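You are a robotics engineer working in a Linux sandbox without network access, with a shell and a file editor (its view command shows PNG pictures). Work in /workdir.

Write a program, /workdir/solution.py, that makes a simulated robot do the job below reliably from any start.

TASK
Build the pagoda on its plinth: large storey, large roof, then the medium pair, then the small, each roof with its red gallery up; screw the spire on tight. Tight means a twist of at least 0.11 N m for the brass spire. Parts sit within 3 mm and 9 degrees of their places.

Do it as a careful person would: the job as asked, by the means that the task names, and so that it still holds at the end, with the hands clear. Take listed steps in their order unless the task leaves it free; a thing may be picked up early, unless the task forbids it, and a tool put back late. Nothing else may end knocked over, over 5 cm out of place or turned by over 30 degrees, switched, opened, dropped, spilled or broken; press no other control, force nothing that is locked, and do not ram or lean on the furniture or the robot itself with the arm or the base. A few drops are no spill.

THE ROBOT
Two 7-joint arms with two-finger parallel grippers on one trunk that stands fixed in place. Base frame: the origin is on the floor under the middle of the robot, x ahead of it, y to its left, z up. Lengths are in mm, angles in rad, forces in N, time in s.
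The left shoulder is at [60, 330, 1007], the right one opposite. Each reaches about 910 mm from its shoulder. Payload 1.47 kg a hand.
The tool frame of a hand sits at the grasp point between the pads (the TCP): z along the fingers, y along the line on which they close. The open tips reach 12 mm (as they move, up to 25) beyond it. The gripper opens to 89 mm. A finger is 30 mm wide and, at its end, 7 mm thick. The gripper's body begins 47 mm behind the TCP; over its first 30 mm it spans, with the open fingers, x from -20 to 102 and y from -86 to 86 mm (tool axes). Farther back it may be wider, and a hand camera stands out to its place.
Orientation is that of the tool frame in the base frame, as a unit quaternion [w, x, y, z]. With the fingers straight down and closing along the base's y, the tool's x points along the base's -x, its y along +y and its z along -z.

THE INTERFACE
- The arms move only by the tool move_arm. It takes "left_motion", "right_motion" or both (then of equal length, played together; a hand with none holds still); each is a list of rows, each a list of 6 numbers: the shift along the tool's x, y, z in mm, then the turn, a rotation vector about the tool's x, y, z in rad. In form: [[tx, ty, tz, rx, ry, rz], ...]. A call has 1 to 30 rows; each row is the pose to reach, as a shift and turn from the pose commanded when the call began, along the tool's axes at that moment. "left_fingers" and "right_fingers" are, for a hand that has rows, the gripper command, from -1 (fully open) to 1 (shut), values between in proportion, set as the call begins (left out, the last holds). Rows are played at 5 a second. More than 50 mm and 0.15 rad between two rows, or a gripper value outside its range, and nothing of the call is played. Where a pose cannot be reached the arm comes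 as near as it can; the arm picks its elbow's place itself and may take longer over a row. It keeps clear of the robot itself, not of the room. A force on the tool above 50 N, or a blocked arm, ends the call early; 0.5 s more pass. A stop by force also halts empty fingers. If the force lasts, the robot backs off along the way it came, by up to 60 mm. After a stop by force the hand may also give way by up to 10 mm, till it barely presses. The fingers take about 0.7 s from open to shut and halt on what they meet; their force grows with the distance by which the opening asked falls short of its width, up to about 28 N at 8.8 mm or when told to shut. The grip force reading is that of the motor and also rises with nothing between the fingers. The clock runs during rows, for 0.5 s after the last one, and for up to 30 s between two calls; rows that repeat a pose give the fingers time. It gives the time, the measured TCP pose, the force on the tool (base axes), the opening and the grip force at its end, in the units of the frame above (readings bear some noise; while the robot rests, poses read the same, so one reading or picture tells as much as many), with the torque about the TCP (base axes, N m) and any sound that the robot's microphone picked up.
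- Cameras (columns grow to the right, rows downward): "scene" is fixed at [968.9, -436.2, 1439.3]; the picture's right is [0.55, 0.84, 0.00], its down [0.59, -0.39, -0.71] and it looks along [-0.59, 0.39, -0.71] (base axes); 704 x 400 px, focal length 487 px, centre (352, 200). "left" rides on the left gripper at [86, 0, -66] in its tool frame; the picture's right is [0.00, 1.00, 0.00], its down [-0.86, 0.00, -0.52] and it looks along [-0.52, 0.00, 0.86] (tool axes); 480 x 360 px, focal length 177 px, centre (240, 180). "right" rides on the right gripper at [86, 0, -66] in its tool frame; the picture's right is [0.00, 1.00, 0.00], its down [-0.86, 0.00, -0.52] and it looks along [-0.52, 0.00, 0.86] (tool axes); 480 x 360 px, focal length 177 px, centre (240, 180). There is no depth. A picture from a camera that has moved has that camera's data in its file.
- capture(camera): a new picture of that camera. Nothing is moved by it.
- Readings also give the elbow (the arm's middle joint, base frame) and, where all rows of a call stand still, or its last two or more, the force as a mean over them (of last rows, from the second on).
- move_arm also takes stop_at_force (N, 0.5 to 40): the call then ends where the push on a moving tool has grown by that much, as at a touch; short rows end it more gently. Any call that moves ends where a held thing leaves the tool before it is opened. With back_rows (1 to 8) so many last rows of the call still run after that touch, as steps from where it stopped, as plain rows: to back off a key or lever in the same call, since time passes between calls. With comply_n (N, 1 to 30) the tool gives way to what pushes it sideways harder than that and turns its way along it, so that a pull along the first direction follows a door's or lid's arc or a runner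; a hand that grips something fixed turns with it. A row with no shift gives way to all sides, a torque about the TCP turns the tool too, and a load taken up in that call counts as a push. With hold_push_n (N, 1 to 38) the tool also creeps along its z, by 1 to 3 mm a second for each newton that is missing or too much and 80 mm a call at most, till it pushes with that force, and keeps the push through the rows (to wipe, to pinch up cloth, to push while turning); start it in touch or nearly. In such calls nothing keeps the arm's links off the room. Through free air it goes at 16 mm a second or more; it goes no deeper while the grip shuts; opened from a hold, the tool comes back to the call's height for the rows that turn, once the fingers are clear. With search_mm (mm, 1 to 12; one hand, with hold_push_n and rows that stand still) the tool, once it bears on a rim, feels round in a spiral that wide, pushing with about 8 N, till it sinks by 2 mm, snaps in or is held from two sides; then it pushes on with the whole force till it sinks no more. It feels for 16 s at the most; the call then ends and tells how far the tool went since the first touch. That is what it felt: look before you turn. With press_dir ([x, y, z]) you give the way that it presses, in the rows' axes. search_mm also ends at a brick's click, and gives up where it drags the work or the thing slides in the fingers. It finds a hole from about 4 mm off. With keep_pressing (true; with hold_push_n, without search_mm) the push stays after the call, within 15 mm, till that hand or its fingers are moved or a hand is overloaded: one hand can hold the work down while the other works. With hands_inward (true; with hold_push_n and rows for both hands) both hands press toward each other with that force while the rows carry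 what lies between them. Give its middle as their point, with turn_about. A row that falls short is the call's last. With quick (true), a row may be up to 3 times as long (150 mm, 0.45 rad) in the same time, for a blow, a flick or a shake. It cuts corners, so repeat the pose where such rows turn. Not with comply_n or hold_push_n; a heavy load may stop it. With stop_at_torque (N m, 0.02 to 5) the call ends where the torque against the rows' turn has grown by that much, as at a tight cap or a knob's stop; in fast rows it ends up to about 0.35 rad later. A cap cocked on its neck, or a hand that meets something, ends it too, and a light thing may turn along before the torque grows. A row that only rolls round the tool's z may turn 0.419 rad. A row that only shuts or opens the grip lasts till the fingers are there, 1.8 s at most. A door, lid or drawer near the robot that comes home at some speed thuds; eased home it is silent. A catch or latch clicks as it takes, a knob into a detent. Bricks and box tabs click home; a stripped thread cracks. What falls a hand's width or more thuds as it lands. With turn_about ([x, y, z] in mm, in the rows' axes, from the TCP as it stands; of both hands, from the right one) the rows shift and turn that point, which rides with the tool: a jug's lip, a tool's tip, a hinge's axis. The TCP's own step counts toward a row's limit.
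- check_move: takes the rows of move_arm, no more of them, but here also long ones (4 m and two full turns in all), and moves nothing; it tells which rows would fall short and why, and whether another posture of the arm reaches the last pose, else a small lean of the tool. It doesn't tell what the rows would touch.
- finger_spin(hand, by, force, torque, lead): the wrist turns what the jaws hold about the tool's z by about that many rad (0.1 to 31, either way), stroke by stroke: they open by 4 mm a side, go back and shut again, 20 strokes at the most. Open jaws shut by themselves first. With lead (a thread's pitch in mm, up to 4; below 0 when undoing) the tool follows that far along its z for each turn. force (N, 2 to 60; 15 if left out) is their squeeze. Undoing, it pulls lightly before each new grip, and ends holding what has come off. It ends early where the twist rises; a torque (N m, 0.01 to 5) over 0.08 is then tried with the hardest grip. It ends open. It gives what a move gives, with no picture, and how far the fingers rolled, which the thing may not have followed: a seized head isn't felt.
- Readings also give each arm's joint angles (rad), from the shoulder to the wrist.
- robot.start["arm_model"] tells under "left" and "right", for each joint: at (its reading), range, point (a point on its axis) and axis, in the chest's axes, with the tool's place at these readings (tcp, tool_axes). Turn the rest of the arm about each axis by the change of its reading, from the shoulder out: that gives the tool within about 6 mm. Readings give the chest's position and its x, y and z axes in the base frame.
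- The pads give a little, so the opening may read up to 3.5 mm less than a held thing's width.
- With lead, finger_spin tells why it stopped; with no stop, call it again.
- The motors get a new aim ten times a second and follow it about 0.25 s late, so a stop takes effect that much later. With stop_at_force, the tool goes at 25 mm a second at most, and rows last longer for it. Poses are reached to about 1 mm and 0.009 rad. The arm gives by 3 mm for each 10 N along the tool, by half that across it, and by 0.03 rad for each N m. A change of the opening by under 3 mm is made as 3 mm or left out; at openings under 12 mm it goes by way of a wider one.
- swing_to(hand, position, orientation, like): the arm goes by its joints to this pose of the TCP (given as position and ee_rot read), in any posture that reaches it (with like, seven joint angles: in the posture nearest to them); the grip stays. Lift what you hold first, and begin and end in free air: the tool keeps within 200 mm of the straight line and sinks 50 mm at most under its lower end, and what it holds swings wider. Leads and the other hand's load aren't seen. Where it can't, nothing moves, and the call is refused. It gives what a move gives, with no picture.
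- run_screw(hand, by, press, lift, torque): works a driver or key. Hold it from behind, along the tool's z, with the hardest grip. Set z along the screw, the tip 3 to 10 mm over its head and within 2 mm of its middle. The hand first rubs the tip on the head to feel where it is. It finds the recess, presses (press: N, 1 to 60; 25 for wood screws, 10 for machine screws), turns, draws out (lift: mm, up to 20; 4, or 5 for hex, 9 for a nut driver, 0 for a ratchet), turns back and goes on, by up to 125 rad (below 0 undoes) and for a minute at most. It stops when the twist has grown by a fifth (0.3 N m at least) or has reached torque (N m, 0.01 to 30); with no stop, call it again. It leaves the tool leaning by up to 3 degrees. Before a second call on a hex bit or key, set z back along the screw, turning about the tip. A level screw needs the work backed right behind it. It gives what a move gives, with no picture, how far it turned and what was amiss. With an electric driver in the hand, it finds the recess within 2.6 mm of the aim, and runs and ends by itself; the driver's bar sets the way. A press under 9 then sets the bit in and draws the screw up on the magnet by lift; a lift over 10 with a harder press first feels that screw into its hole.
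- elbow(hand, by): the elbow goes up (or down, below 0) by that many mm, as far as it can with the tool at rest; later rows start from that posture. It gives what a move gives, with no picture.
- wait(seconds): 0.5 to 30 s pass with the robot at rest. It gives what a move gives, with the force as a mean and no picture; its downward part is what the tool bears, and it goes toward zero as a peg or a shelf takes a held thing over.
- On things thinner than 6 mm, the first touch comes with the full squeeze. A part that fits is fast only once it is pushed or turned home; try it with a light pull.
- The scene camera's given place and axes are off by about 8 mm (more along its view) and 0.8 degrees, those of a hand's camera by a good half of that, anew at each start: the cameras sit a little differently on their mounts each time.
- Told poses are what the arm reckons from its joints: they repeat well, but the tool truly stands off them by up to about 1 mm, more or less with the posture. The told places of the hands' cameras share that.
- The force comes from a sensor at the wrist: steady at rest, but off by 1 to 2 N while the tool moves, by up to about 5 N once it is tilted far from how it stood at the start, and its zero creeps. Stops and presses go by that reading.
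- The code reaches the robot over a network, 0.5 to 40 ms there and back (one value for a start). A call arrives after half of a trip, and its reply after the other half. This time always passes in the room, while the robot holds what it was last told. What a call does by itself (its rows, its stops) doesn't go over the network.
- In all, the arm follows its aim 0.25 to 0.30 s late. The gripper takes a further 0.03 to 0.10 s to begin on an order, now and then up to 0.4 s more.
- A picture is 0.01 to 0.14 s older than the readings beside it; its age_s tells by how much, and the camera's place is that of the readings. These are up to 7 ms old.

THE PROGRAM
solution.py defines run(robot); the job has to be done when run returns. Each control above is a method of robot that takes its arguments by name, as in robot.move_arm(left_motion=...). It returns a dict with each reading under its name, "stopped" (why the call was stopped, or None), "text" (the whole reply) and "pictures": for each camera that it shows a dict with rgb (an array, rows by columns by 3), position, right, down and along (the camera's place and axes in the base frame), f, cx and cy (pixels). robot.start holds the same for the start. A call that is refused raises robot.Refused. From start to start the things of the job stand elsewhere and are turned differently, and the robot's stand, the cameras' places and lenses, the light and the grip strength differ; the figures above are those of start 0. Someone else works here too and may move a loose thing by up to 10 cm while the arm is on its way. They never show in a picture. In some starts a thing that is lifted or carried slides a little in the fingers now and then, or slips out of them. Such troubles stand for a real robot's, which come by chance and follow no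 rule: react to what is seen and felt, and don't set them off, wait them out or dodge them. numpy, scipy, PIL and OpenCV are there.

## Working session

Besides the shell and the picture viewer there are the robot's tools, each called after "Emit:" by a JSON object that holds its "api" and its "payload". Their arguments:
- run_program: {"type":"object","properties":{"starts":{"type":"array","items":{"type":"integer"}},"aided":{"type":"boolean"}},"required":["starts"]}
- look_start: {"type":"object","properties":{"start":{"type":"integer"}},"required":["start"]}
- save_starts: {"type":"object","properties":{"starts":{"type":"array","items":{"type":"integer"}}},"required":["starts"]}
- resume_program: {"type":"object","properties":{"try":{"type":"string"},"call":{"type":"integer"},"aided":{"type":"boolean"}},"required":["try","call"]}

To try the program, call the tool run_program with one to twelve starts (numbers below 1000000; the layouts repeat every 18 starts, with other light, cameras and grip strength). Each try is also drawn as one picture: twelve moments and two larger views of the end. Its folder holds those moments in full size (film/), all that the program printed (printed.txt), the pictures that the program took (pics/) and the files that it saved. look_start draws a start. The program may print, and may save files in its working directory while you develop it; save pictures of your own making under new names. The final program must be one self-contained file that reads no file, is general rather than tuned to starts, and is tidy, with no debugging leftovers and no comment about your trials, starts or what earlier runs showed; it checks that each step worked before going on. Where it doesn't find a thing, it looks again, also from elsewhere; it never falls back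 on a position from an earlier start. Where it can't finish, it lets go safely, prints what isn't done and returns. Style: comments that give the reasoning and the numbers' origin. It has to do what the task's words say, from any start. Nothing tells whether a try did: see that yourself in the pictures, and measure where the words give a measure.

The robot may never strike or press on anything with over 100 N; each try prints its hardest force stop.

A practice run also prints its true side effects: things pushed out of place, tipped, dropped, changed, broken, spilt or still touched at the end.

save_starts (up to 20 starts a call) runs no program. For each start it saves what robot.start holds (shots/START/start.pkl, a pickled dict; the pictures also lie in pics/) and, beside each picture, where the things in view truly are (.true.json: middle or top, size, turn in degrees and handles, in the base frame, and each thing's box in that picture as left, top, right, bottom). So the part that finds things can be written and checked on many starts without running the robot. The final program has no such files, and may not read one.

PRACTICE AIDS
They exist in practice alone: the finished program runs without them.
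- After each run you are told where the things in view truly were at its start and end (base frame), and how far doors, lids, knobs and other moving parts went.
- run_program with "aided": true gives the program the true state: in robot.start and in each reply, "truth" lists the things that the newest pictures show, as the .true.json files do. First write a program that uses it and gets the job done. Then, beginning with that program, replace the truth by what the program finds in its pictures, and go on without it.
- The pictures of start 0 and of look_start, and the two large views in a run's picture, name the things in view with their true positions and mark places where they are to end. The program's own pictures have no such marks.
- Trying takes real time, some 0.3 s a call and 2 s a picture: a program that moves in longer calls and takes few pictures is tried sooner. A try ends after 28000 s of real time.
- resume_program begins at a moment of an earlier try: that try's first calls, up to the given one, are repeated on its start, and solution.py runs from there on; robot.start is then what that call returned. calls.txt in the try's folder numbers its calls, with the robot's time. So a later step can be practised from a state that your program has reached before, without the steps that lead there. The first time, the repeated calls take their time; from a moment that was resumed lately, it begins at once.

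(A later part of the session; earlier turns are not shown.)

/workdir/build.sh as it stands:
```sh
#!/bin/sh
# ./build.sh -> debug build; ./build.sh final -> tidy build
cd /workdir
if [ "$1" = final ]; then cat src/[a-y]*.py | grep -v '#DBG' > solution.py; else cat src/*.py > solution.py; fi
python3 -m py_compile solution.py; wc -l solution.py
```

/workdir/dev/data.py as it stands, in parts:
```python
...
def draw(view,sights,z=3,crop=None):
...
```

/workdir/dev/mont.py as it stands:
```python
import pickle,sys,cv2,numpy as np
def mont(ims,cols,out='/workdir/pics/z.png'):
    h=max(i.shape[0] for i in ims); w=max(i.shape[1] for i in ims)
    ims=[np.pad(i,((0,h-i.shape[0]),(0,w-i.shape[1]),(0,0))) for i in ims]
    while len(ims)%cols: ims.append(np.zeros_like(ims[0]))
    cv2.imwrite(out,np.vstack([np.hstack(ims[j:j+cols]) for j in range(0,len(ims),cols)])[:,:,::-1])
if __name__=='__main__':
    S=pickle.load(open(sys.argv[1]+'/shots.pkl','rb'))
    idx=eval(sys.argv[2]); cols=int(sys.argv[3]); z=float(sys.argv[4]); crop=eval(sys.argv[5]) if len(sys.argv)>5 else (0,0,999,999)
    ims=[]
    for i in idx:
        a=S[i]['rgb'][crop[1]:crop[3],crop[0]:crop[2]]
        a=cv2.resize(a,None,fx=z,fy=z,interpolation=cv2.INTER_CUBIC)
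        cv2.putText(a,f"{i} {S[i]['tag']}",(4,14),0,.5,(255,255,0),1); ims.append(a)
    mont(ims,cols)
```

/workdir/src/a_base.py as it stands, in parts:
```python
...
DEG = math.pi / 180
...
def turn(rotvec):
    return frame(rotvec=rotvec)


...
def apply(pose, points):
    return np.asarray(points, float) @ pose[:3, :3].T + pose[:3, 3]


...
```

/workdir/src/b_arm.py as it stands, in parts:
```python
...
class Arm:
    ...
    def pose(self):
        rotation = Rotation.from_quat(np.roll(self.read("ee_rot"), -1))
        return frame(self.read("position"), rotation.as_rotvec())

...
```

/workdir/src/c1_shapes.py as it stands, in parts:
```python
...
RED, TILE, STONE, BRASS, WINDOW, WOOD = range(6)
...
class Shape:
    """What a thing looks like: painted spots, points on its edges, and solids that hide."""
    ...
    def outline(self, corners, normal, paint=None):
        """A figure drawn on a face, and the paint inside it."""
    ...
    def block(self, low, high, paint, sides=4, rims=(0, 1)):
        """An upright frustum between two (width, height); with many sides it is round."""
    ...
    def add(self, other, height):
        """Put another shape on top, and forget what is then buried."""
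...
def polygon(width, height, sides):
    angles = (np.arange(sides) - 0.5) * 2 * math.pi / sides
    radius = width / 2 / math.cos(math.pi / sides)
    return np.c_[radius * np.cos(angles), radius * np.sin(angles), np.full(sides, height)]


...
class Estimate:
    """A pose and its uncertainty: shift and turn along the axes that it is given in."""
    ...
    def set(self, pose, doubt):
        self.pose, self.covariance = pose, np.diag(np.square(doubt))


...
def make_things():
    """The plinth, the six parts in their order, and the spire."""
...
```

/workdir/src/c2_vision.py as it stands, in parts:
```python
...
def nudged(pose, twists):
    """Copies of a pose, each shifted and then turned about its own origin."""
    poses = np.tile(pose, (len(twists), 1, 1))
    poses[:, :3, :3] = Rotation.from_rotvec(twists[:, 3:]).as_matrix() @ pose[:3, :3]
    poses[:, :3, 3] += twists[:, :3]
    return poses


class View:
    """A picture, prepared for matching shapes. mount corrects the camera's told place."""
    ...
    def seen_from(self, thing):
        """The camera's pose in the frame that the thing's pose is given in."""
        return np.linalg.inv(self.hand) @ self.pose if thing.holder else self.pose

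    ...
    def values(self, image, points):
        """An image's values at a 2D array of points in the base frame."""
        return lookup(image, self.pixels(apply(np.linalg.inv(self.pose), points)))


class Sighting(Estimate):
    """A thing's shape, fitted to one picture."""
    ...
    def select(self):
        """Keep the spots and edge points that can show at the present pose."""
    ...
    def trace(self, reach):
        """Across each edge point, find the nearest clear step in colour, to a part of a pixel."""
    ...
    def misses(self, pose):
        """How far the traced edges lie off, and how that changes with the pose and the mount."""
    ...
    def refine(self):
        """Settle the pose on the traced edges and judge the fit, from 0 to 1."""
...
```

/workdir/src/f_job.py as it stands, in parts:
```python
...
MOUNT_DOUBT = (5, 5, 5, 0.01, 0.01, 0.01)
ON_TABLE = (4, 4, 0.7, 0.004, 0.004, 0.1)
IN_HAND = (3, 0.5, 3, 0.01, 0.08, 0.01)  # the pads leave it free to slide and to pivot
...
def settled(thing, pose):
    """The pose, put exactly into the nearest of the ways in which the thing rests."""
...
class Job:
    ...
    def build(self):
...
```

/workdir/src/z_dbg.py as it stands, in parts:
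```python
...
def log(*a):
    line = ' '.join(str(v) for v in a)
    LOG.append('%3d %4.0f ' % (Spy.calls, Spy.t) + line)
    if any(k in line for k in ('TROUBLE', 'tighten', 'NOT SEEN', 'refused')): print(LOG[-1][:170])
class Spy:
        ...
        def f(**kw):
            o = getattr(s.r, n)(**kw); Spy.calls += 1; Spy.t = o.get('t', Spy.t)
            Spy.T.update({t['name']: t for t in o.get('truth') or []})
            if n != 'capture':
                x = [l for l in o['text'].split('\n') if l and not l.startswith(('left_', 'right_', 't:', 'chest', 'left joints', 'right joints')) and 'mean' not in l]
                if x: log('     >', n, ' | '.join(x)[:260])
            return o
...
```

```bash
cd /workdir; cut -c1-200 runs/014_start3/log.txt; grep -c . runs/014_start0/log.txt; grep -E "calib|seated|lower 160" runs/014_start0/log.txt | cut -c1-200
```

```text
  0    0 corner [ 375. -282.] found 8
  0    0   plan right 17 0.11 [ 0.21 -0.97 -0.51  2.34 -0.42  1.7  -1.54]
  3   12   plan left 4 0.28 [ 0.53  0.46  0.07  1.25 -0.03  1.43 -2.8 ]
 12   22   calib 31 mount [-2.4  -2.18 -2.69 -8.5  -5.73 -3.61] [0.7  0.27 0.31] res [0.19 0.28 0.41]
 12   22   calib 31 mount [-2.43 -2.19 -2.71 -8.53 -5.69 -3.54] [0.31 0.24 0.15] res [0.19 0.28 0.41]
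 12   22 large storey
 12   22   plan left 15 0.32 [ 1.04  0.1  -0.08  1.97 -0.61  0.76 -1.94]
 16   31   saw large storey [0.8] res [0.21] moved [ 1.3 -0.2 -0.4] [ 0.  -0.1 -0.3] err [ 0.3  0.3 -0.4]
 18   32   saw large storey [0.84] res [0.22] moved [-0.  -0.5  0.1] [ 0.1  0.1 -0.3] err [ 0.3 -0.1  0.1]
 20   35   grip 52.2 28.2
 26   42   saw plinth [0.67 0.67] res [0.27 0.25] moved [-0.3  0.6  0.6] [ 0.2 -0.1  0.9] err [-0.3  1.1  0.1]
 26   42   saw large storey [0.84] res [0.2] moved [-0.5  0.1 -0.7] [0.1 0.2 0.6] err [-0.3 -0.2  0.4]
 28   48    lower 160 -> 159.8 [ 0.7 -1.7  0.2] 
 30   55    lower 27 -> 26.2 [ 0.5 -1.5 -1.1] 
 31   57      > move_arm stopped in row 7 (left hand): the force on the tool changed by as much as was asked; the commanded pose now lies on the row's line, as far along as the tool got
 31   57    lower 19 -> 21.9 [-0.2 -0.5  0.8] stopped in row 7 (left hand): the force on the tool changed by as much
 34   61   saw plinth [0.52] res [0.3] moved [-0.5  0.4 -0. ] [ 0.2 -0.  -0.1] err [-0.8  0.5 -0.5]
 34   61   seated 0.83 [ 0.32  0.27 -0.04]
 34   61 large roof
 34   61   plan left 3 0.26 [ 0.76 -0.09 -0.18  2.16 -0.67  0.82 -1.8 ]
 37   65   saw large roof [0.68] res [0.28] moved [-1.6 -0.8  0.8] [ 0.1 -0.  -0.1] err [-0.5  0.3  0.3]
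 39   66   saw large roof [0.62] res [0.39] moved [0.2 0.1 1.1] [ 0.1 -0.1 -0. ] err [-0.3  0.4  0.6]
 41   70   grip 48.1 27.5
 47   76   saw plinth [0.73 0.71] res [0.27 0.22] moved [-0.3 -0.1  0.4] [0.2 0.2 0.4] err [-0.8  0.4 -0.1]
 47   76   saw large roof [0.54] res [0.58] moved [ 1.2  0.3 -0.7] [-0.   0.7  0.3] err [-1.6 -0.   1.4]
 49   83      > move_arm stopped in row 18 (left hand): the force on the tool changed by as much as was asked; the commanded pose now lies on the row's line, as far along as the tool got
 49   83    lower 160 -> 167.5 [-1.   0.3 -1. ] stopped in row 18 (left hand): the force on the tool changed by as muc
 51   86    lower 160 -> 160.2 [-1.8 -1.8  0.3] 
 52   89      > move_arm stopped in row 14 (left hand): the force on the tool changed by as much as was asked; the commanded pose now lies on the row's line, as far along as the tool got
 52   89    lower 59 -> 100.9 [-0.2 -0.1 -0.5] stopped in row 14 (left hand): the force on the tool changed by as muc
 53   91    lower 59 -> 59.8 [1.2 2.4 0.8] 
 54   93      > move_arm stopped in row 8 (left hand): the force on the tool changed by as much as was asked; the commanded pose now lies on the row's line, as far along as the tool got
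 54   93    lower 51 -> 54.7 [1.  2.6 0.6] stopped in row 8 (left hand): the force on the tool changed by as much
 57   97   saw plinth [0.6] res [0.26] moved [2.2 1.  0.2] [ 0.2 -0.   3.1] err [ 0.1  0.5 -0.3]
 57   97   seated 0.67 [-0.28  0.33  0.52]
 57   97 medium storey
 57   97   plan left 7 0.35 [ 0.22  0.06  0.31  1.9  -0.52  1.49 -0.95]
 61  102   saw medium storey [0.82] res [0.2] moved [-1.6 -1.2 -0.6] [ 0.   0.  -0.1] err [-0.5  0.7 -0.6]
 63  104   saw medium storey [0.85] res [0.15] moved [-0.1  0.3 -0.2] [0.1 0.  0.3] err [-0.6  0.9 -0.2]
 65  108   grip 44.0 27.5
 71  115   saw plinth [0.76 0.7 ] res [0.24 0.25] moved [-0.5 -0.3  0.6] [ 0.1 -0.   0.9] err [-0.4  0.3  0.1]
 71  115   saw medium storey [0.81] res [0.19] moved [-0.   0.4 -0.7] [ 0.1 -0.4 -0. ] err [-0.1  0.7  0.3]
 73  122    lower 160 -> 159.7 [1.5 0.2 0.2] 
 74  126    lower 82 -> 83.2 [3.  0.  1.1] 
 75  129      > move_arm stopped in row 10 (left hand): the force on the tool changed by as much as was asked; the commanded pose now lies on the row's line, as far along as the tool got
 75  129    lower 74 -> 76.9 [0.6 0.  1. ] stopped in row 10 (left hand): the force on the tool changed by as muc
 78  132   saw plinth [0.64] res [0.31] moved [0.1 0.1 0.7] [ 0.1 -0.  -0.1] err [-0.4  0.4  0.2]
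 78  132   seated 0.88 [-0.05 -0.25 -1.14]
 78  132 medium roof
 78  132   plan left 19 0.26 [ 0.82  0.7   0.22  1.06 -0.66  1.25 -1.79]
 82  137   saw medium roof [0.67] res [0.24] moved [0.7 0.6 0.8] [ 0.1 -0.   0.1] err [-0.5  0.5  0.3]
 84  138   saw medium roof [0.62] res [0.31] moved [-0.  -0.4  1. ] [ 0.1 -0.  -0.1] err [-0.6  0.1  0.5]
 86  142   grip 40.0 27.8
 92  149   saw plinth [0.69 0.67] res [0.29 0.34] moved [-0.6  0.   0.8] [ 0.1 -0.1  0.1] err [-1.   0.5  0.3]
 92  149   saw medium roof [0.58] res [0.35] moved [ 1.   0.6 -1.5] [-0.5  0.5 -0. ] err [-1.6 -0.   0.9]
 94  156      > move_arm stopped in row 18 (left hand): the force on the tool changed by as much as was asked; the commanded pose now lies on the row's line, as far along as the tool got
 94  156    lower 160 -> 168.5 [-0.2  0.3 -0.3] stopped in row 18 (left hand): the force on the tool changed by as muc
 96  159    lower 160 -> 160.1 [-1.3 -1.6  0.3] 
 97  161      > move_arm stopped in row 7 (left hand): the force on the tool changed by as much as was asked; the commanded pose now lies on the row's line, as far along as the tool got
 97  161    lower 110 -> 137.7 [ 0.  -0.1 -0.3] stopped in row 7 (left hand): the force on the tool changed by as much
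 98  162      > move_arm stopped in row 4 (left hand): the force on the tool changed by as much as was asked; the commanded pose now lies on the row's line, as far along as the tool got
 98  162    lower 110 -> 131.2 [ 0.5  0.2 -0.1] stopped in row 4 (left hand): the force on the tool changed by as much
103  168   saw plinth [0.68 0.68] res [0.36 0.3 ] moved [1.8 1.1 1.1] [ 0.3 -0.1  1.9] err [-1.3  1.2  0.6]
103  168   saw medium roof [0.59] res [0.38] moved [-0.1 -0.2  0.4] [-0.3  0.2 -0.1] err [-1.5  0.1  0.8]
105  175    lower 160 -> 160.2 [-0.3 -0.3 -0.4] 
106  178    lower 110 -> 110.2 [ 0.  -0.5  0. ] 
107  181      > move_arm stopped in row 9 (left hand): the force on the tool changed by as much as was asked; the commanded pose now lies on the row's line, as far along as the tool got
107  181    lower 102 -> 105.1 [-0.1  0.2  0.6] stopped in row 9 (left hand): the force on the tool changed by as much
110  184   saw plinth [0.61] res [0.34] moved [ 0.6 -0.6  0.3] [ 0.  -0.1 -0.8] err [-0.7  1.  -0.2]
110  184   seated 0.65 [ 0.37 -0.01  0.57]
110  184 small storey
110  184   plan left 19 0.18 [ 0.52  0.29  0.56  1.78 -0.61  0.73 -2.26]
113  188   saw small storey [0.78] res [0.26] moved [ 2.5 -0.3 -1. ] [ 0.   0.  -0.1] err [ 0.5 -0.1 -0.5]
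115  189   saw small storey [0.82] res [0.16] moved [ 0.2 -0.5 -0.6] [ 0.1  0.1 -0.2] err [ 0.7 -0.6 -0.1]
117  192   grip 35.9 27.9
123  199   saw plinth [0.71 0.62] res [0.27 0.32] moved [-0.7  0.3  1.2] [ 0.2 -0.1  0.4] err [-1.3  1.   0.7]
123  199   saw small storey [0.82] res [0.21] moved [ 0.7  0.3 -1. ] [0.1 0.2 0.1] err [-0.2  0.   0.3]
125  206    lower 160 -> 160.0 [ 1.  -0.6 -0.2] 
126  208    lower 133 -> 133.6 [ 1.7 -0.2  0.4] 
127  210      > move_arm stopped in row 9 (left hand): the force on the tool changed by as much as was asked; the commanded pose now lies on the row's line, as far along as the tool got
127  210    lower 125 -> 127.6 [ 1.7 -0.1  1. ] stopped in row 9 (left hand): the force on the tool changed by as much
130  213   saw plinth [0.62] res [0.32] moved [ 0.2 -0.6  0.8] [-0.  -0.1 -0.6] err [-1.2  0.9  0.3]
130  213   seated 0.8 [-0.82  0.19 -0.09]
130  213 small roof
130  213   plan left 19 0.26 [ 0.69 -0.09  0.11  2.17 -0.52  0.74 -2.06]
133  217   saw small roof [0.6] res [0.33] moved [-0.4 -0.3  0.6] [ 0.1 -0.2  0.4] err [-0.9  0.5  0.1]
135  218   saw small roof [0.68] res [0.32] moved [ 0.1 -0.4  1.1] [ 0.1 -0.2 -0.2] err [-0.8  0.1  0.6]
137  222   grip 28.1 28.6
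143  228   saw plinth [0.65 0.61] res [0.36 0.37] moved [-0.4  1.   0.5] [0.3 0.  0.3] err [-1.4  1.2 -0. ]
143  228   saw small roof [0.6] res [0.31] moved [ 0.7  0.7 -1. ] [-0.5  0.8 -0. ] err [-1.3  0.5  1.2]
145  234      > move_arm stopped in row 19 (left hand): the force on the tool changed by as much as was asked; the commanded pose now lies on the row's line, as far along as the tool got
145  234    lower 160 -> 167.3 [-0.1 -0.2 -0.4] stopped in row 19 (left hand): the force on the tool changed by as muc
147  237      > move_arm stopped in row 7 (left hand): the force on the tool changed by as much as was asked; the commanded pose now lies on the row's line, as far along as the tool got
147  237    lower 160 -> 168.2 [-0.6  0.2 -0.1] stopped in row 7 (left hand): the force on the tool changed by as much
149  240    lower 160 -> 159.8 [-2.  -0.2  0.1] 
150  242      > move_arm stopped in row 8 (left hand): the force on the tool changed by as much as was asked; the commanded pose now lies on the row's line, as far along as the tool got
150  242    lower 150 -> 155.5 [-1.8  0.  -0.2] stopped in row 8 (left hand): the force on the tool changed by as much
155  247   saw plinth [0.64 0.58] res [0.38 0.37] moved [ 0.9 -0.   0.4] [ 0.4 -0.   0.1] err [-0.5  1.2 -0.1]
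155  247   saw small roof [0.62] res [0.24] moved [ 0.  -0.2 -0.4] [-0.1  0.1 -0. ] err [-2.   0.1  0.8]
157  254      > move_arm stopped in row 17 (left hand): the force on the tool changed by as much as was asked; the commanded pose now lies on the row's line, as far along as the tool got
157  254    lower 160 -> 169.1 [-1.8 -0.4  0. ] stopped in row 17 (left hand): the force on the tool changed by as muc
159  256      > move_arm stopped in row 7 (left hand): the force on the tool changed by as much as was asked; the commanded pose now lies on the row's line, as far along as the tool got
159  256    lower 160 -> 169.1 [-1.8 -0.1  0.3] stopped in row 7 (left hand): the force on the tool changed by as much
161  260    lower 160 -> 160.9 [-2.   1.5  1.8] 
162  262      > move_arm stopped in row 10 (left hand): the force on the tool changed by as much as was asked; the commanded pose now lies on the row's line, as far along as the tool got
162  262    lower 150 -> 154.1 [-0.2  1.5 -0.1] stopped in row 10 (left hand): the force on the tool changed by as muc
165  265   saw plinth [0.64] res [0.34] moved [ 0.9 -0.5  0.5] [ 0.1  0.1 -1.4] err [-0.5  0.2  0. ]
165  265   seated 0.64 [-0.28  0.11  0.52]
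165  265 spire
165  265   plan left 13 0.53 [ 1.47  0.44 -1.53  1.82  0.61  1.27  1.91]
171  275   saw spire [0.72] res [0.29] moved [-1.6 -0.4  0.2] [-0.  -0.   0.2] err [-0.3  1.2  0.4]
173  276   saw spire [0.67] res [0.3] moved [-0.3 -0.1  0.8] [-0.   0.  -0.1] err [-0.5  1.1  1. ]
175  280   grip 25.9 28.0
181  289   NOT SEEN plinth [0.0, 0.0]
181  289 TROUBLE the plinth is not where it should be
103
 10   19   calib 28 mount [ 2.42 -1.9  -1.95  7.15 -3.57  8.19] [0.62 0.3  0.34] res [0.26 0.33 0.38]
 10   19   calib 28 mount [ 2.43 -1.88 -1.94  7.24 -3.63  8.25] [0.32 0.27 0.19] res [0.24 0.32 0.37]
 25   45   calib 30 mount [ 2.07  4.76 -2.27 -2.02 -5.41  1.71] [0.65 0.31 0.32] res [0.24 0.31 0.33]
 25   45   calib 30 mount [ 2.07  4.81 -2.26 -1.88 -5.41  1.75] [0.31 0.27 0.17] res [0.24 0.3  0.34]
 41   71    lower 160 -> 160.5 [ 0.   0.6 -0.3] 
 47   83   seated 0.86 [-0.35  0.06 -0.22]
 63  108    lower 160 -> 160.0 [ 0.3  0.5 -0.2] 
 73  131    lower 160 -> 159.8 [ 0.2  1.1 -0.6] 
 78  142   seated 0.79 [ 0.04 -1.14 -0.41]
 94  167    lower 160 -> 159.8 [ 0.9 -1.   0.4] 
 99  176   seated 0.84 [ 0.02 -0.09 -0.83]
116  202    lower 160 -> 160.1 [-0.1 -1.4 -0.1] 
121  210   seated 0.79 [0.06 0.32 0.42]
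137  236    lower 160 -> 159.5 [-0.2  0.4 -0.4] 
142  243   seated 0.78 [ 0.01 -1.25 -1.68]
159  267    lower 160 -> 167.6 [-0.2  0.5 -0.1] stopped in row 18 (right hand): the force on the tool changed by as mu
161  270    lower 160 -> 159.6 [0.6 2.1 0.1] 
165  275   seated 0.65 [-0.09 -0.01  0.19]
```

```bash
cd /workdir
cat >> dev/data.py <<'E'
def review(n,mount=None):
    r=n['view']; t=r['told']
    v=View(dict(rgb=r['rgb'],f=r['f'],cx=r['centre'][0]+.5,cy=r['centre'][1]+.5,position=t[:3,3],right=t[:3,0],down=t[:3,1],along=t[:3,2]),mount or Estimate(n['mount'],MOUNT_DOUBT))
    v.hand,v.cover=r['hand'],r['cover']; return v
_W={}
def world(n):
    h=n['height']
    if h not in _W:
        th=make_things()
        for t in th[1:7]:
            if th[0].height<h: th[0].shape.add(t.shape,th[0].height); th[0].height+=t.height
        _W[h]=th
    import copy
    D={t.name:copy.copy(t) for t in _W[h]}; o=[]
    for name,p,held in n['others']: D[name].pose=p; D[name].holder=held or None; o.append(D[name])
    return D[n['name']],o
def resight(n,mount=None,refine=True):
    v=review(n,mount); t,o=world(n); t.set(n['prior'],IN_HAND if n['held'] else ON_TABLE)
    g=Sighting(v,t,n['pose'],(3,3,3,.02,.02,.05),o); g.quality=n['quality']
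    return g.refine() if refine else g
E
cat > dev/show.py <<'E'
import sys; sys.path.insert(0,'/workdir/dev')
from data import *
N=pickle.load(open(sys.argv[1]+'/notes.pkl','rb')); calls=eval(sys.argv[2]); z=float(sys.argv[3]); crop=int(sys.argv[4]); ims=[]
for grp in N:
    for n in grp:
        if n['call'] in calls and (len(sys.argv)<7 or sys.argv[6] in n['name']):
            g=resight(n,refine=False); ims.append(draw(g.view,[g],z,crop or None))
mont(ims,int(sys.argv[5]))
E
python3 dev/show.py runs/014_start3 "[39,47,92,143]" 4.5 900 2 roof
```

```text
(no output)
```

View /workdir/pics/z.png

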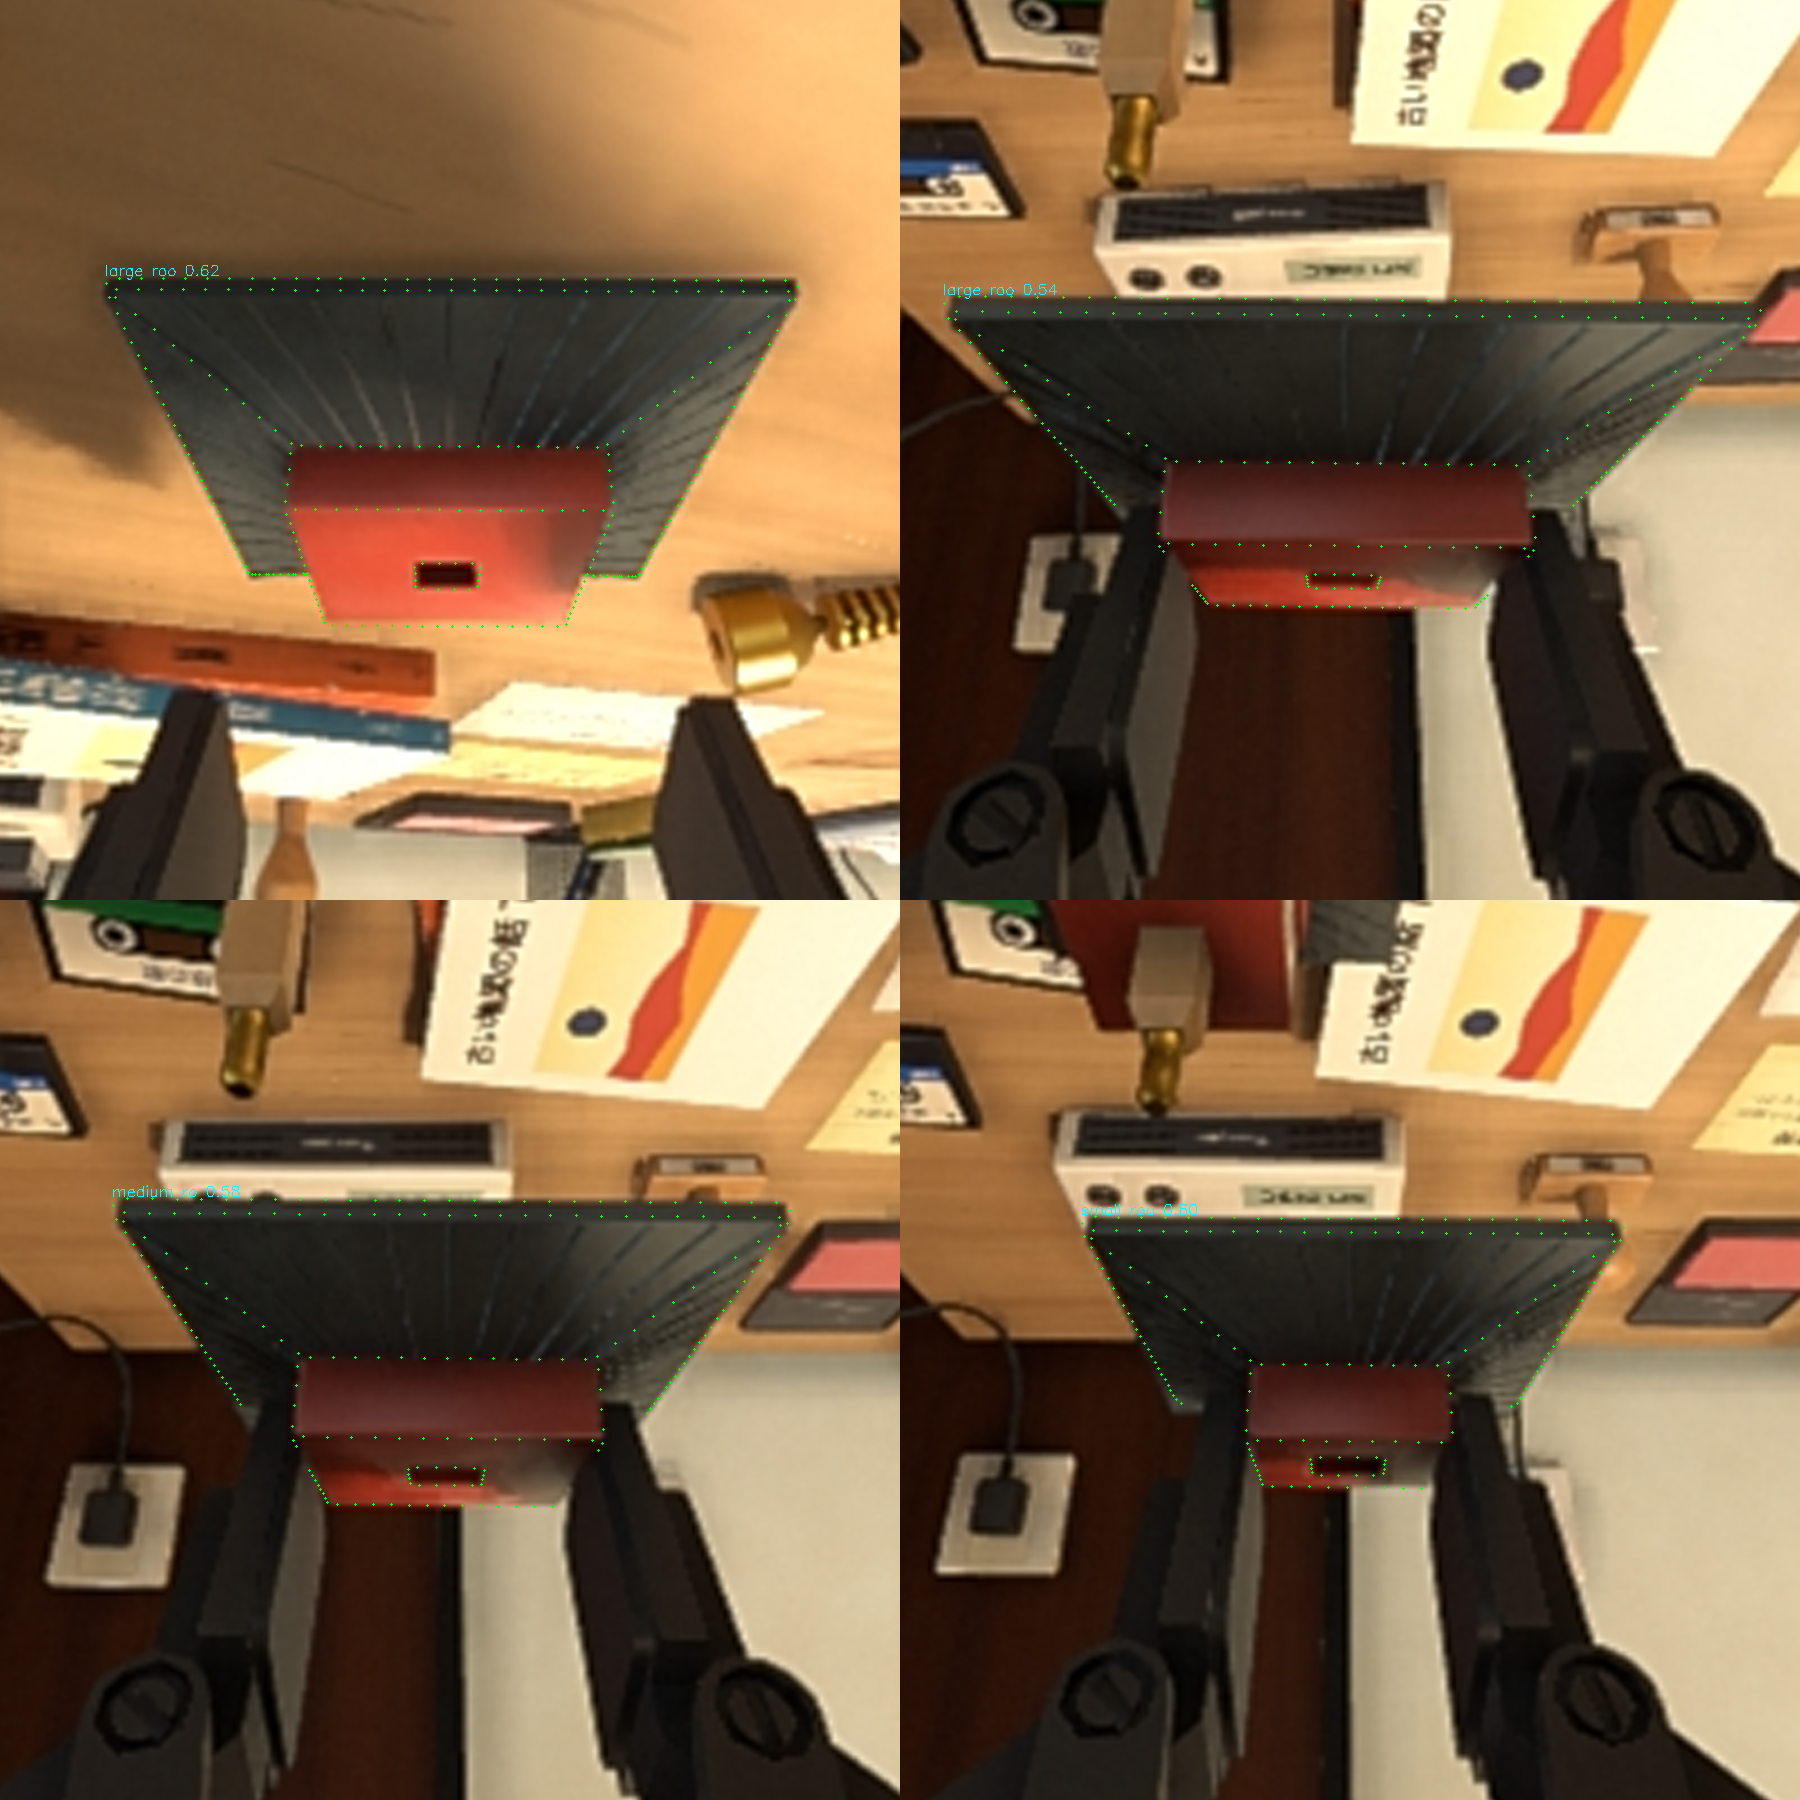

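```bash
cd /workdir && cat > dev/dims2.py <<'E'
import sys; sys.path.insert(0,'/workdir/dev')
import data; from data import *
from scipy.spatial import cKDTree
P=dict(e=3.01,e0=0.01,ew=0.01,gz=12.01,gw=0.01,gt=0.01,top=22.99,hole=10.8,shole=10.8,sw=0.01,st=0.01,s0=.01,wp=0.01,pp=0.01,
 l1=15.6,l2=10.4,l3=21.5,l4=7.3,l5=12.5,m1=9.8,m2=15.8,m3=19.2,m4=9,m5=10.4,s2=28.4,s3=16.4,s4=14.5,s5=9.8,
 pw=88.01,ph=12.01,uw=70.01,post=10,t0=162,t1=170,tw=6.6,sd=6,s1=183,tip=185,td=3.5,cd=25.2,c0=0.01,ch=14,sh=6.6,r0=14.5,r1=9,d0=23,d1=15,bz=65)
def shapes(P):
    out={}; p=type('p',(),P)
    for n,w,h,ws,a,b in(('large',52,32,(-p.l1,0,p.l1),(p.l2,p.l3),(p.l4,p.l5)),('medium',44,28,(-p.m1,p.m1),(p.m2,p.m3),(p.m4,p.m5)),('small',36,25,(0,),(p.s2,p.s3),(p.s4,p.s5))):
        s=Shape(); s.block((w+p.sw,p.s0),(w+p.sw,h+p.st),RED); s.outline(polygon(p.shole,h+p.st,4),Z)
        for side in (turn(k*90*DEG*Z) for k in range(4)):
            for m,(size,o) in itertools.product(ws,((a,p.wp),(b,p.pp))):
                s.outline(apply(side,polygon(1,0,4)[:,[2,0,1]]*(0,*size)+(w/2+p.sw/2+o,m,h/2)),side[:3,0],WINDOW)
        out[n+' storey']=s
    for n,w,g in(('large',92,48),('medium',80,40),('small',68,28)):
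        s=Shape(); s.block((w+p.ew,p.e0),(w+p.ew,p.e),TILE); s.block((w+p.ew,p.e),(g-2,p.gz),TILE,rims=()); s.block((g+p.gw,p.gz),(g+p.gt,p.top),RED); s.outline(polygon(p.hole,p.top,4),Z); out[n+' roof']=s
    s=out['plinth']=Shape(); s.block((p.pw,0),(p.pw,p.ph),STONE); s.block((p.uw,p.ph),(p.uw,22),STONE); s.block((p.post,22),(p.post,p.t0),WOOD,rims=(1,)); s.block((p.post,p.t0),(p.tw,p.t1),WOOD,rims=(1,)); s.block((p.sd,p.t1),(p.sd,p.s1),BRASS,16,rims=()); s.block((p.sd,p.s1),(p.td,p.tip),BRASS,16,rims=(1,))
    s=out['spire']=Shape(); s.block((p.cd,p.c0),(p.cd,p.ch),BRASS,20); s.outline(polygon(p.sh,p.c0,12),-Z)
    for lo,hi in(((p.d0,p.ch),(p.d1,21)),((p.d1,21),(5,24)),((p.r0,26),(p.r1,55)),((4,p.bz-4),(7.5,p.bz)),((7.5,p.bz),(2,p.bz+6))): s.block(lo,hi,BRASS,12,rims=())
    return out
if __name__=='__main__':
  K=list(P); items=[]; est={}
  for run in sys.argv[1:]:
    N=pickle.load(open(run+'/notes.pkl','rb')); done=set()
    for grp in N:
        for n in grp:
            if n['held']: done.add(n['name'])
            if n['quality']<.42 or n['showing']<.4 or (n['name']=='plinth' and n['height']>22) or (n['name'] in done and not n['held']): continue
            if n['name']=='plinth' and done: continue
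            m=est.setdefault((run,n['view']['cam']),Estimate(n['mount'],MOUNT_DOUBT))
            g=resight(n,m,False); g.eye=g.view.told@n['mount']; g.eye=np.linalg.inv(g.view.hand)@g.eye if n['held'] else g.eye
            key=(run,n['name'],n['held'] and n['call'])
            e=est.setdefault(key,Estimate(n['prior'],(3,.3,3,.005,.05,.005)) if n['held'] else Estimate(settled(g.thing,n['prior']),(10,10,.3 if n['name']!='spire' else 1,.002,.002,.1)))
            items.append((g,e,n))
    for (r,c,*x),m in est.items():
        if r==run and not x: m.pose=[n['mount'] for grp in N for n in grp if n['view']['cam']==c][-1]
  items=[i for i in items if i[2]['view']['cam']!='scene']
  E=list(est.values()); sl={e:slice(len(K)+6*i,len(K)+6*i+6) for i,e in enumerate(E)}
  prior=np.linalg.inv(block_diag(np.eye(len(K))*1.,*[e.covariance for e in E])); moved=np.zeros(len(prior))
  for it,reach in enumerate((3,3,2,2,1.5,1.5)):
    S0=shapes(P); D={n:np.zeros((len(s.edges),3,len(K))) for n,s in S0.items()}; tr={n:cKDTree(s.edges[:,:3]) for n,s in S0.items()}
    for j,k in enumerate(K):
        for n,s in shapes(dict(P,**{k:P[k]+1e-5})).items(): D[n][:,:,j]=(s.edges-S0[n].edges)[:,:3]/1e-5
    H=prior.copy(); b=prior@moved; R=[]
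    for g,e,n in items:
        g.thing.shape=S0[n['name']]; g.pose=e.pose; g.eye=g.view.seen_from(g.thing)
        if not g.select(): continue
        g.trace(reach); r,jp,jm=g.misses(e.pose); idx=tr[n['name']].query(g.points)[1]
        if len(r)<10: continue
        J=np.c_[np.einsum('na,nak->nk',jp[:,:3]@e.pose[:3,:3],D[n['name']][idx]),jp,jm]; ix=np.r_[0:len(K),sl[e],sl[g.view.mount]]
        w=g.weights/(1+(r/(reach/3))**2)*30/max(30,len(r))/.09; H[np.ix_(ix,ix)]+=J.T*w@J; b[ix]+=J.T*w@r; R.append(np.median(abs(r)))
    d=-np.linalg.solve(H,b)*1.3; moved+=d
    for j,k in enumerate(K): P[k]+=d[j]
    for e in E: e.pose=nudged(e.pose,d[None,sl[e]])[0]
    print(it,len(R),np.percentile(R,[50,90]))
  sd=np.sqrt(np.diag(np.linalg.inv(H)))
  print(', '.join('%s=%.2f(%.2f)'%(k,P[k],sd[j]) for j,k in enumerate(K)))
  for k,e in est.items():
    if len(k)==2: print(k,moved[sl[e]]*[1,1,1,1e3,1e3,1e3])
E
OMP_NUM_THREADS=1 python3 dev/dims2.py runs/014_start3 runs/014_start0
```

```text
0 112 [0.98 1.7 ]
1 112 [0.78 1.33]
2 112 [0.51 0.76]
3 112 [0.41 0.68]
4 112 [0.3  0.55]
5 112 [0.25 0.55]
e=3.29(0.15), e0=0.49(0.15), ew=-0.10(0.04), gz=12.57(0.16), gw=-0.78(0.11), gt=-0.09(0.06), top=23.22(0.15), hole=10.23(0.10), shole=10.31(0.11), sw=-0.49(0.05), st=-0.12(0.05), s0=0.42(0.06), wp=0.05(0.06), pp=0.15(0.07), l1=15.52(0.04), l2=10.37(0.08), l3=21.27(0.12), l4=6.99(0.09), l5=12.06(0.16), m1=9.99(0.04), m2=15.63(0.09), m3=18.81(0.14), m4=8.86(0.12), m5=10.47(0.17), s2=28.65(0.13), s3=16.46(0.10), s4=14.41(0.15), s5=9.41(0.14), pw=86.21(0.16), ph=11.93(0.30), uw=69.28(0.13), post=11.93(0.09), t0=161.96(0.44), t1=169.50(0.47), tw=5.84(0.36), sd=4.45(0.21), s1=183.32(0.79), tip=185.16(0.26), td=2.02(0.24), cd=25.01(0.10), c0=2.11(0.27), ch=15.15(0.27), sh=6.44(0.45), r0=13.31(0.23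), r1=5.65(0.19), d0=23.03(0.50), d1=15.55(0.64), bz=61.25(0.35)
('runs/014_start3', 'left') [-0.55 -0.08  0.83 -0.08  3.29 -6.59]
('runs/014_start3', 'scene') [0. 0. 0. 0. 0. 0.]
('runs/014_start0', 'left') [-0.79  0.06 -0.33 -1.08  2.2   1.59]
('runs/014_start0', 'scene') [0. 0. 0. 0. 0. 0.]
('runs/014_start0', 'right') [-0.33  0.84  0.23  1.48  0.33  0.94]
```

```bash
cd /workdir && sed -i "s/^            items.append((g,e,n))/            items.append((g,e,n)); e.pose=e.pose if n['held'] else settled(g.thing,n['pose'])/" dev/dims2.py && sed -i 's/enumerate((3,3,2,2,1.5,1.5))/enumerate((3,3,2,2,2,1.5,1.5,1.5,1.5))/' dev/dims2.py && export OMP_NUM_THREADS=1; python3 dev/dims2.py runs/014_start3 | tail -4 > /tmp/l & python3 dev/dims2.py runs/014_start0; wait; cat /tmp/l
```

```text
0 65 [0.47 0.85]
1 65 [0.28 0.48]
2 65 [0.24 0.38]
3 65 [0.23 0.35]
4 65 [0.24 0.35]
5 65 [0.22 0.35]
6 65 [0.2  0.34]
7 65 [0.2  0.34]
8 65 [0.2  0.33]
e=3.04(0.20), e0=0.20(0.21), ew=-0.00(0.06), gz=12.10(0.22), gw=-1.21(0.15), gt=-0.02(0.08), top=23.12(0.20), hole=10.17(0.13), shole=10.29(0.13), sw=-0.46(0.05), st=-0.01(0.07), s0=0.51(0.09), wp=-0.02(0.07), pp=-0.06(0.08), l1=15.62(0.06), l2=10.51(0.10), l3=21.30(0.15), l4=6.78(0.14), l5=12.06(0.20), m1=9.91(0.05), m2=15.43(0.12), m3=19.06(0.21), m4=8.79(0.17), m5=10.81(0.24), s2=28.64(0.16), s3=16.32(0.14), s4=14.34(0.20), s5=9.37(0.19), pw=87.50(0.17), ph=12.49(0.37), uw=69.37(0.16), post=10.05(0.08), t0=162.64(0.78), t1=172.19(0.42), tw=6.48(0.33), sd=5.84(0.27), s1=183.01(0.85), tip=185.22(0.29), td=3.74(0.22), cd=25.04(0.13), c0=1.60(0.30), ch=14.40(0.30), sh=6.60(1.00), r0=14.31(0.23), r1=9.00(0.26), d0=23.09(0.48), d1=14.89(0.58), bz=66.16(0.36)
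('runs/014_start0', 'left') [-0.7  -0.2   0.04 -0.66  3.61 -4.53]
('runs/014_start0', 'scene') [0. 0. 0. 0. 0. 0.]
('runs/014_start0', 'right') [-0.68  0.79  0.68  1.82  2.86 -2.88]
8 47 [0.18 0.29]
e=3.00(0.20), e0=0.13(0.20), ew=-0.14(0.06), gz=12.42(0.21), gw=-0.35(0.17), gt=-0.22(0.08), top=22.83(0.20), hole=10.31(0.13), shole=10.27(0.13), sw=-0.53(0.05), st=-0.15(0.07), s0=0.31(0.08), wp=0.18(0.08), pp=0.17(0.09), l1=15.61(0.05), l2=10.47(0.09), l3=21.34(0.18), l4=6.82(0.12), l5=11.98(0.20), m1=9.90(0.05), m2=15.54(0.12), m3=18.67(0.15), m4=8.68(0.16), m5=10.29(0.18), s2=28.81(0.17), s3=16.41(0.14), s4=14.32(0.20), s5=9.37(0.18), pw=87.62(0.23), ph=12.21(0.45), uw=69.08(0.21), post=9.93(0.09), t0=162.33(0.81), t1=171.89(0.47), tw=6.84(0.40), sd=5.86(0.30), s1=183.05(0.77), tip=184.74(0.32), td=3.81(0.30), cd=25.10(0.16), c0=0.05(0.34), ch=13.56(0.34), sh=6.29(0.44), r0=14.20(0.25), r1=9.29(0.23), d0=22.24(0.55), d1=14.73(0.59), bz=65.04(0.38)
('runs/014_start3', 'left') [-0.51 -0.29  0.94 -0.31  3.11 -6.46]
('runs/014_start3', 'scene') [0. 0. 0. 0. 0. 0.]
```

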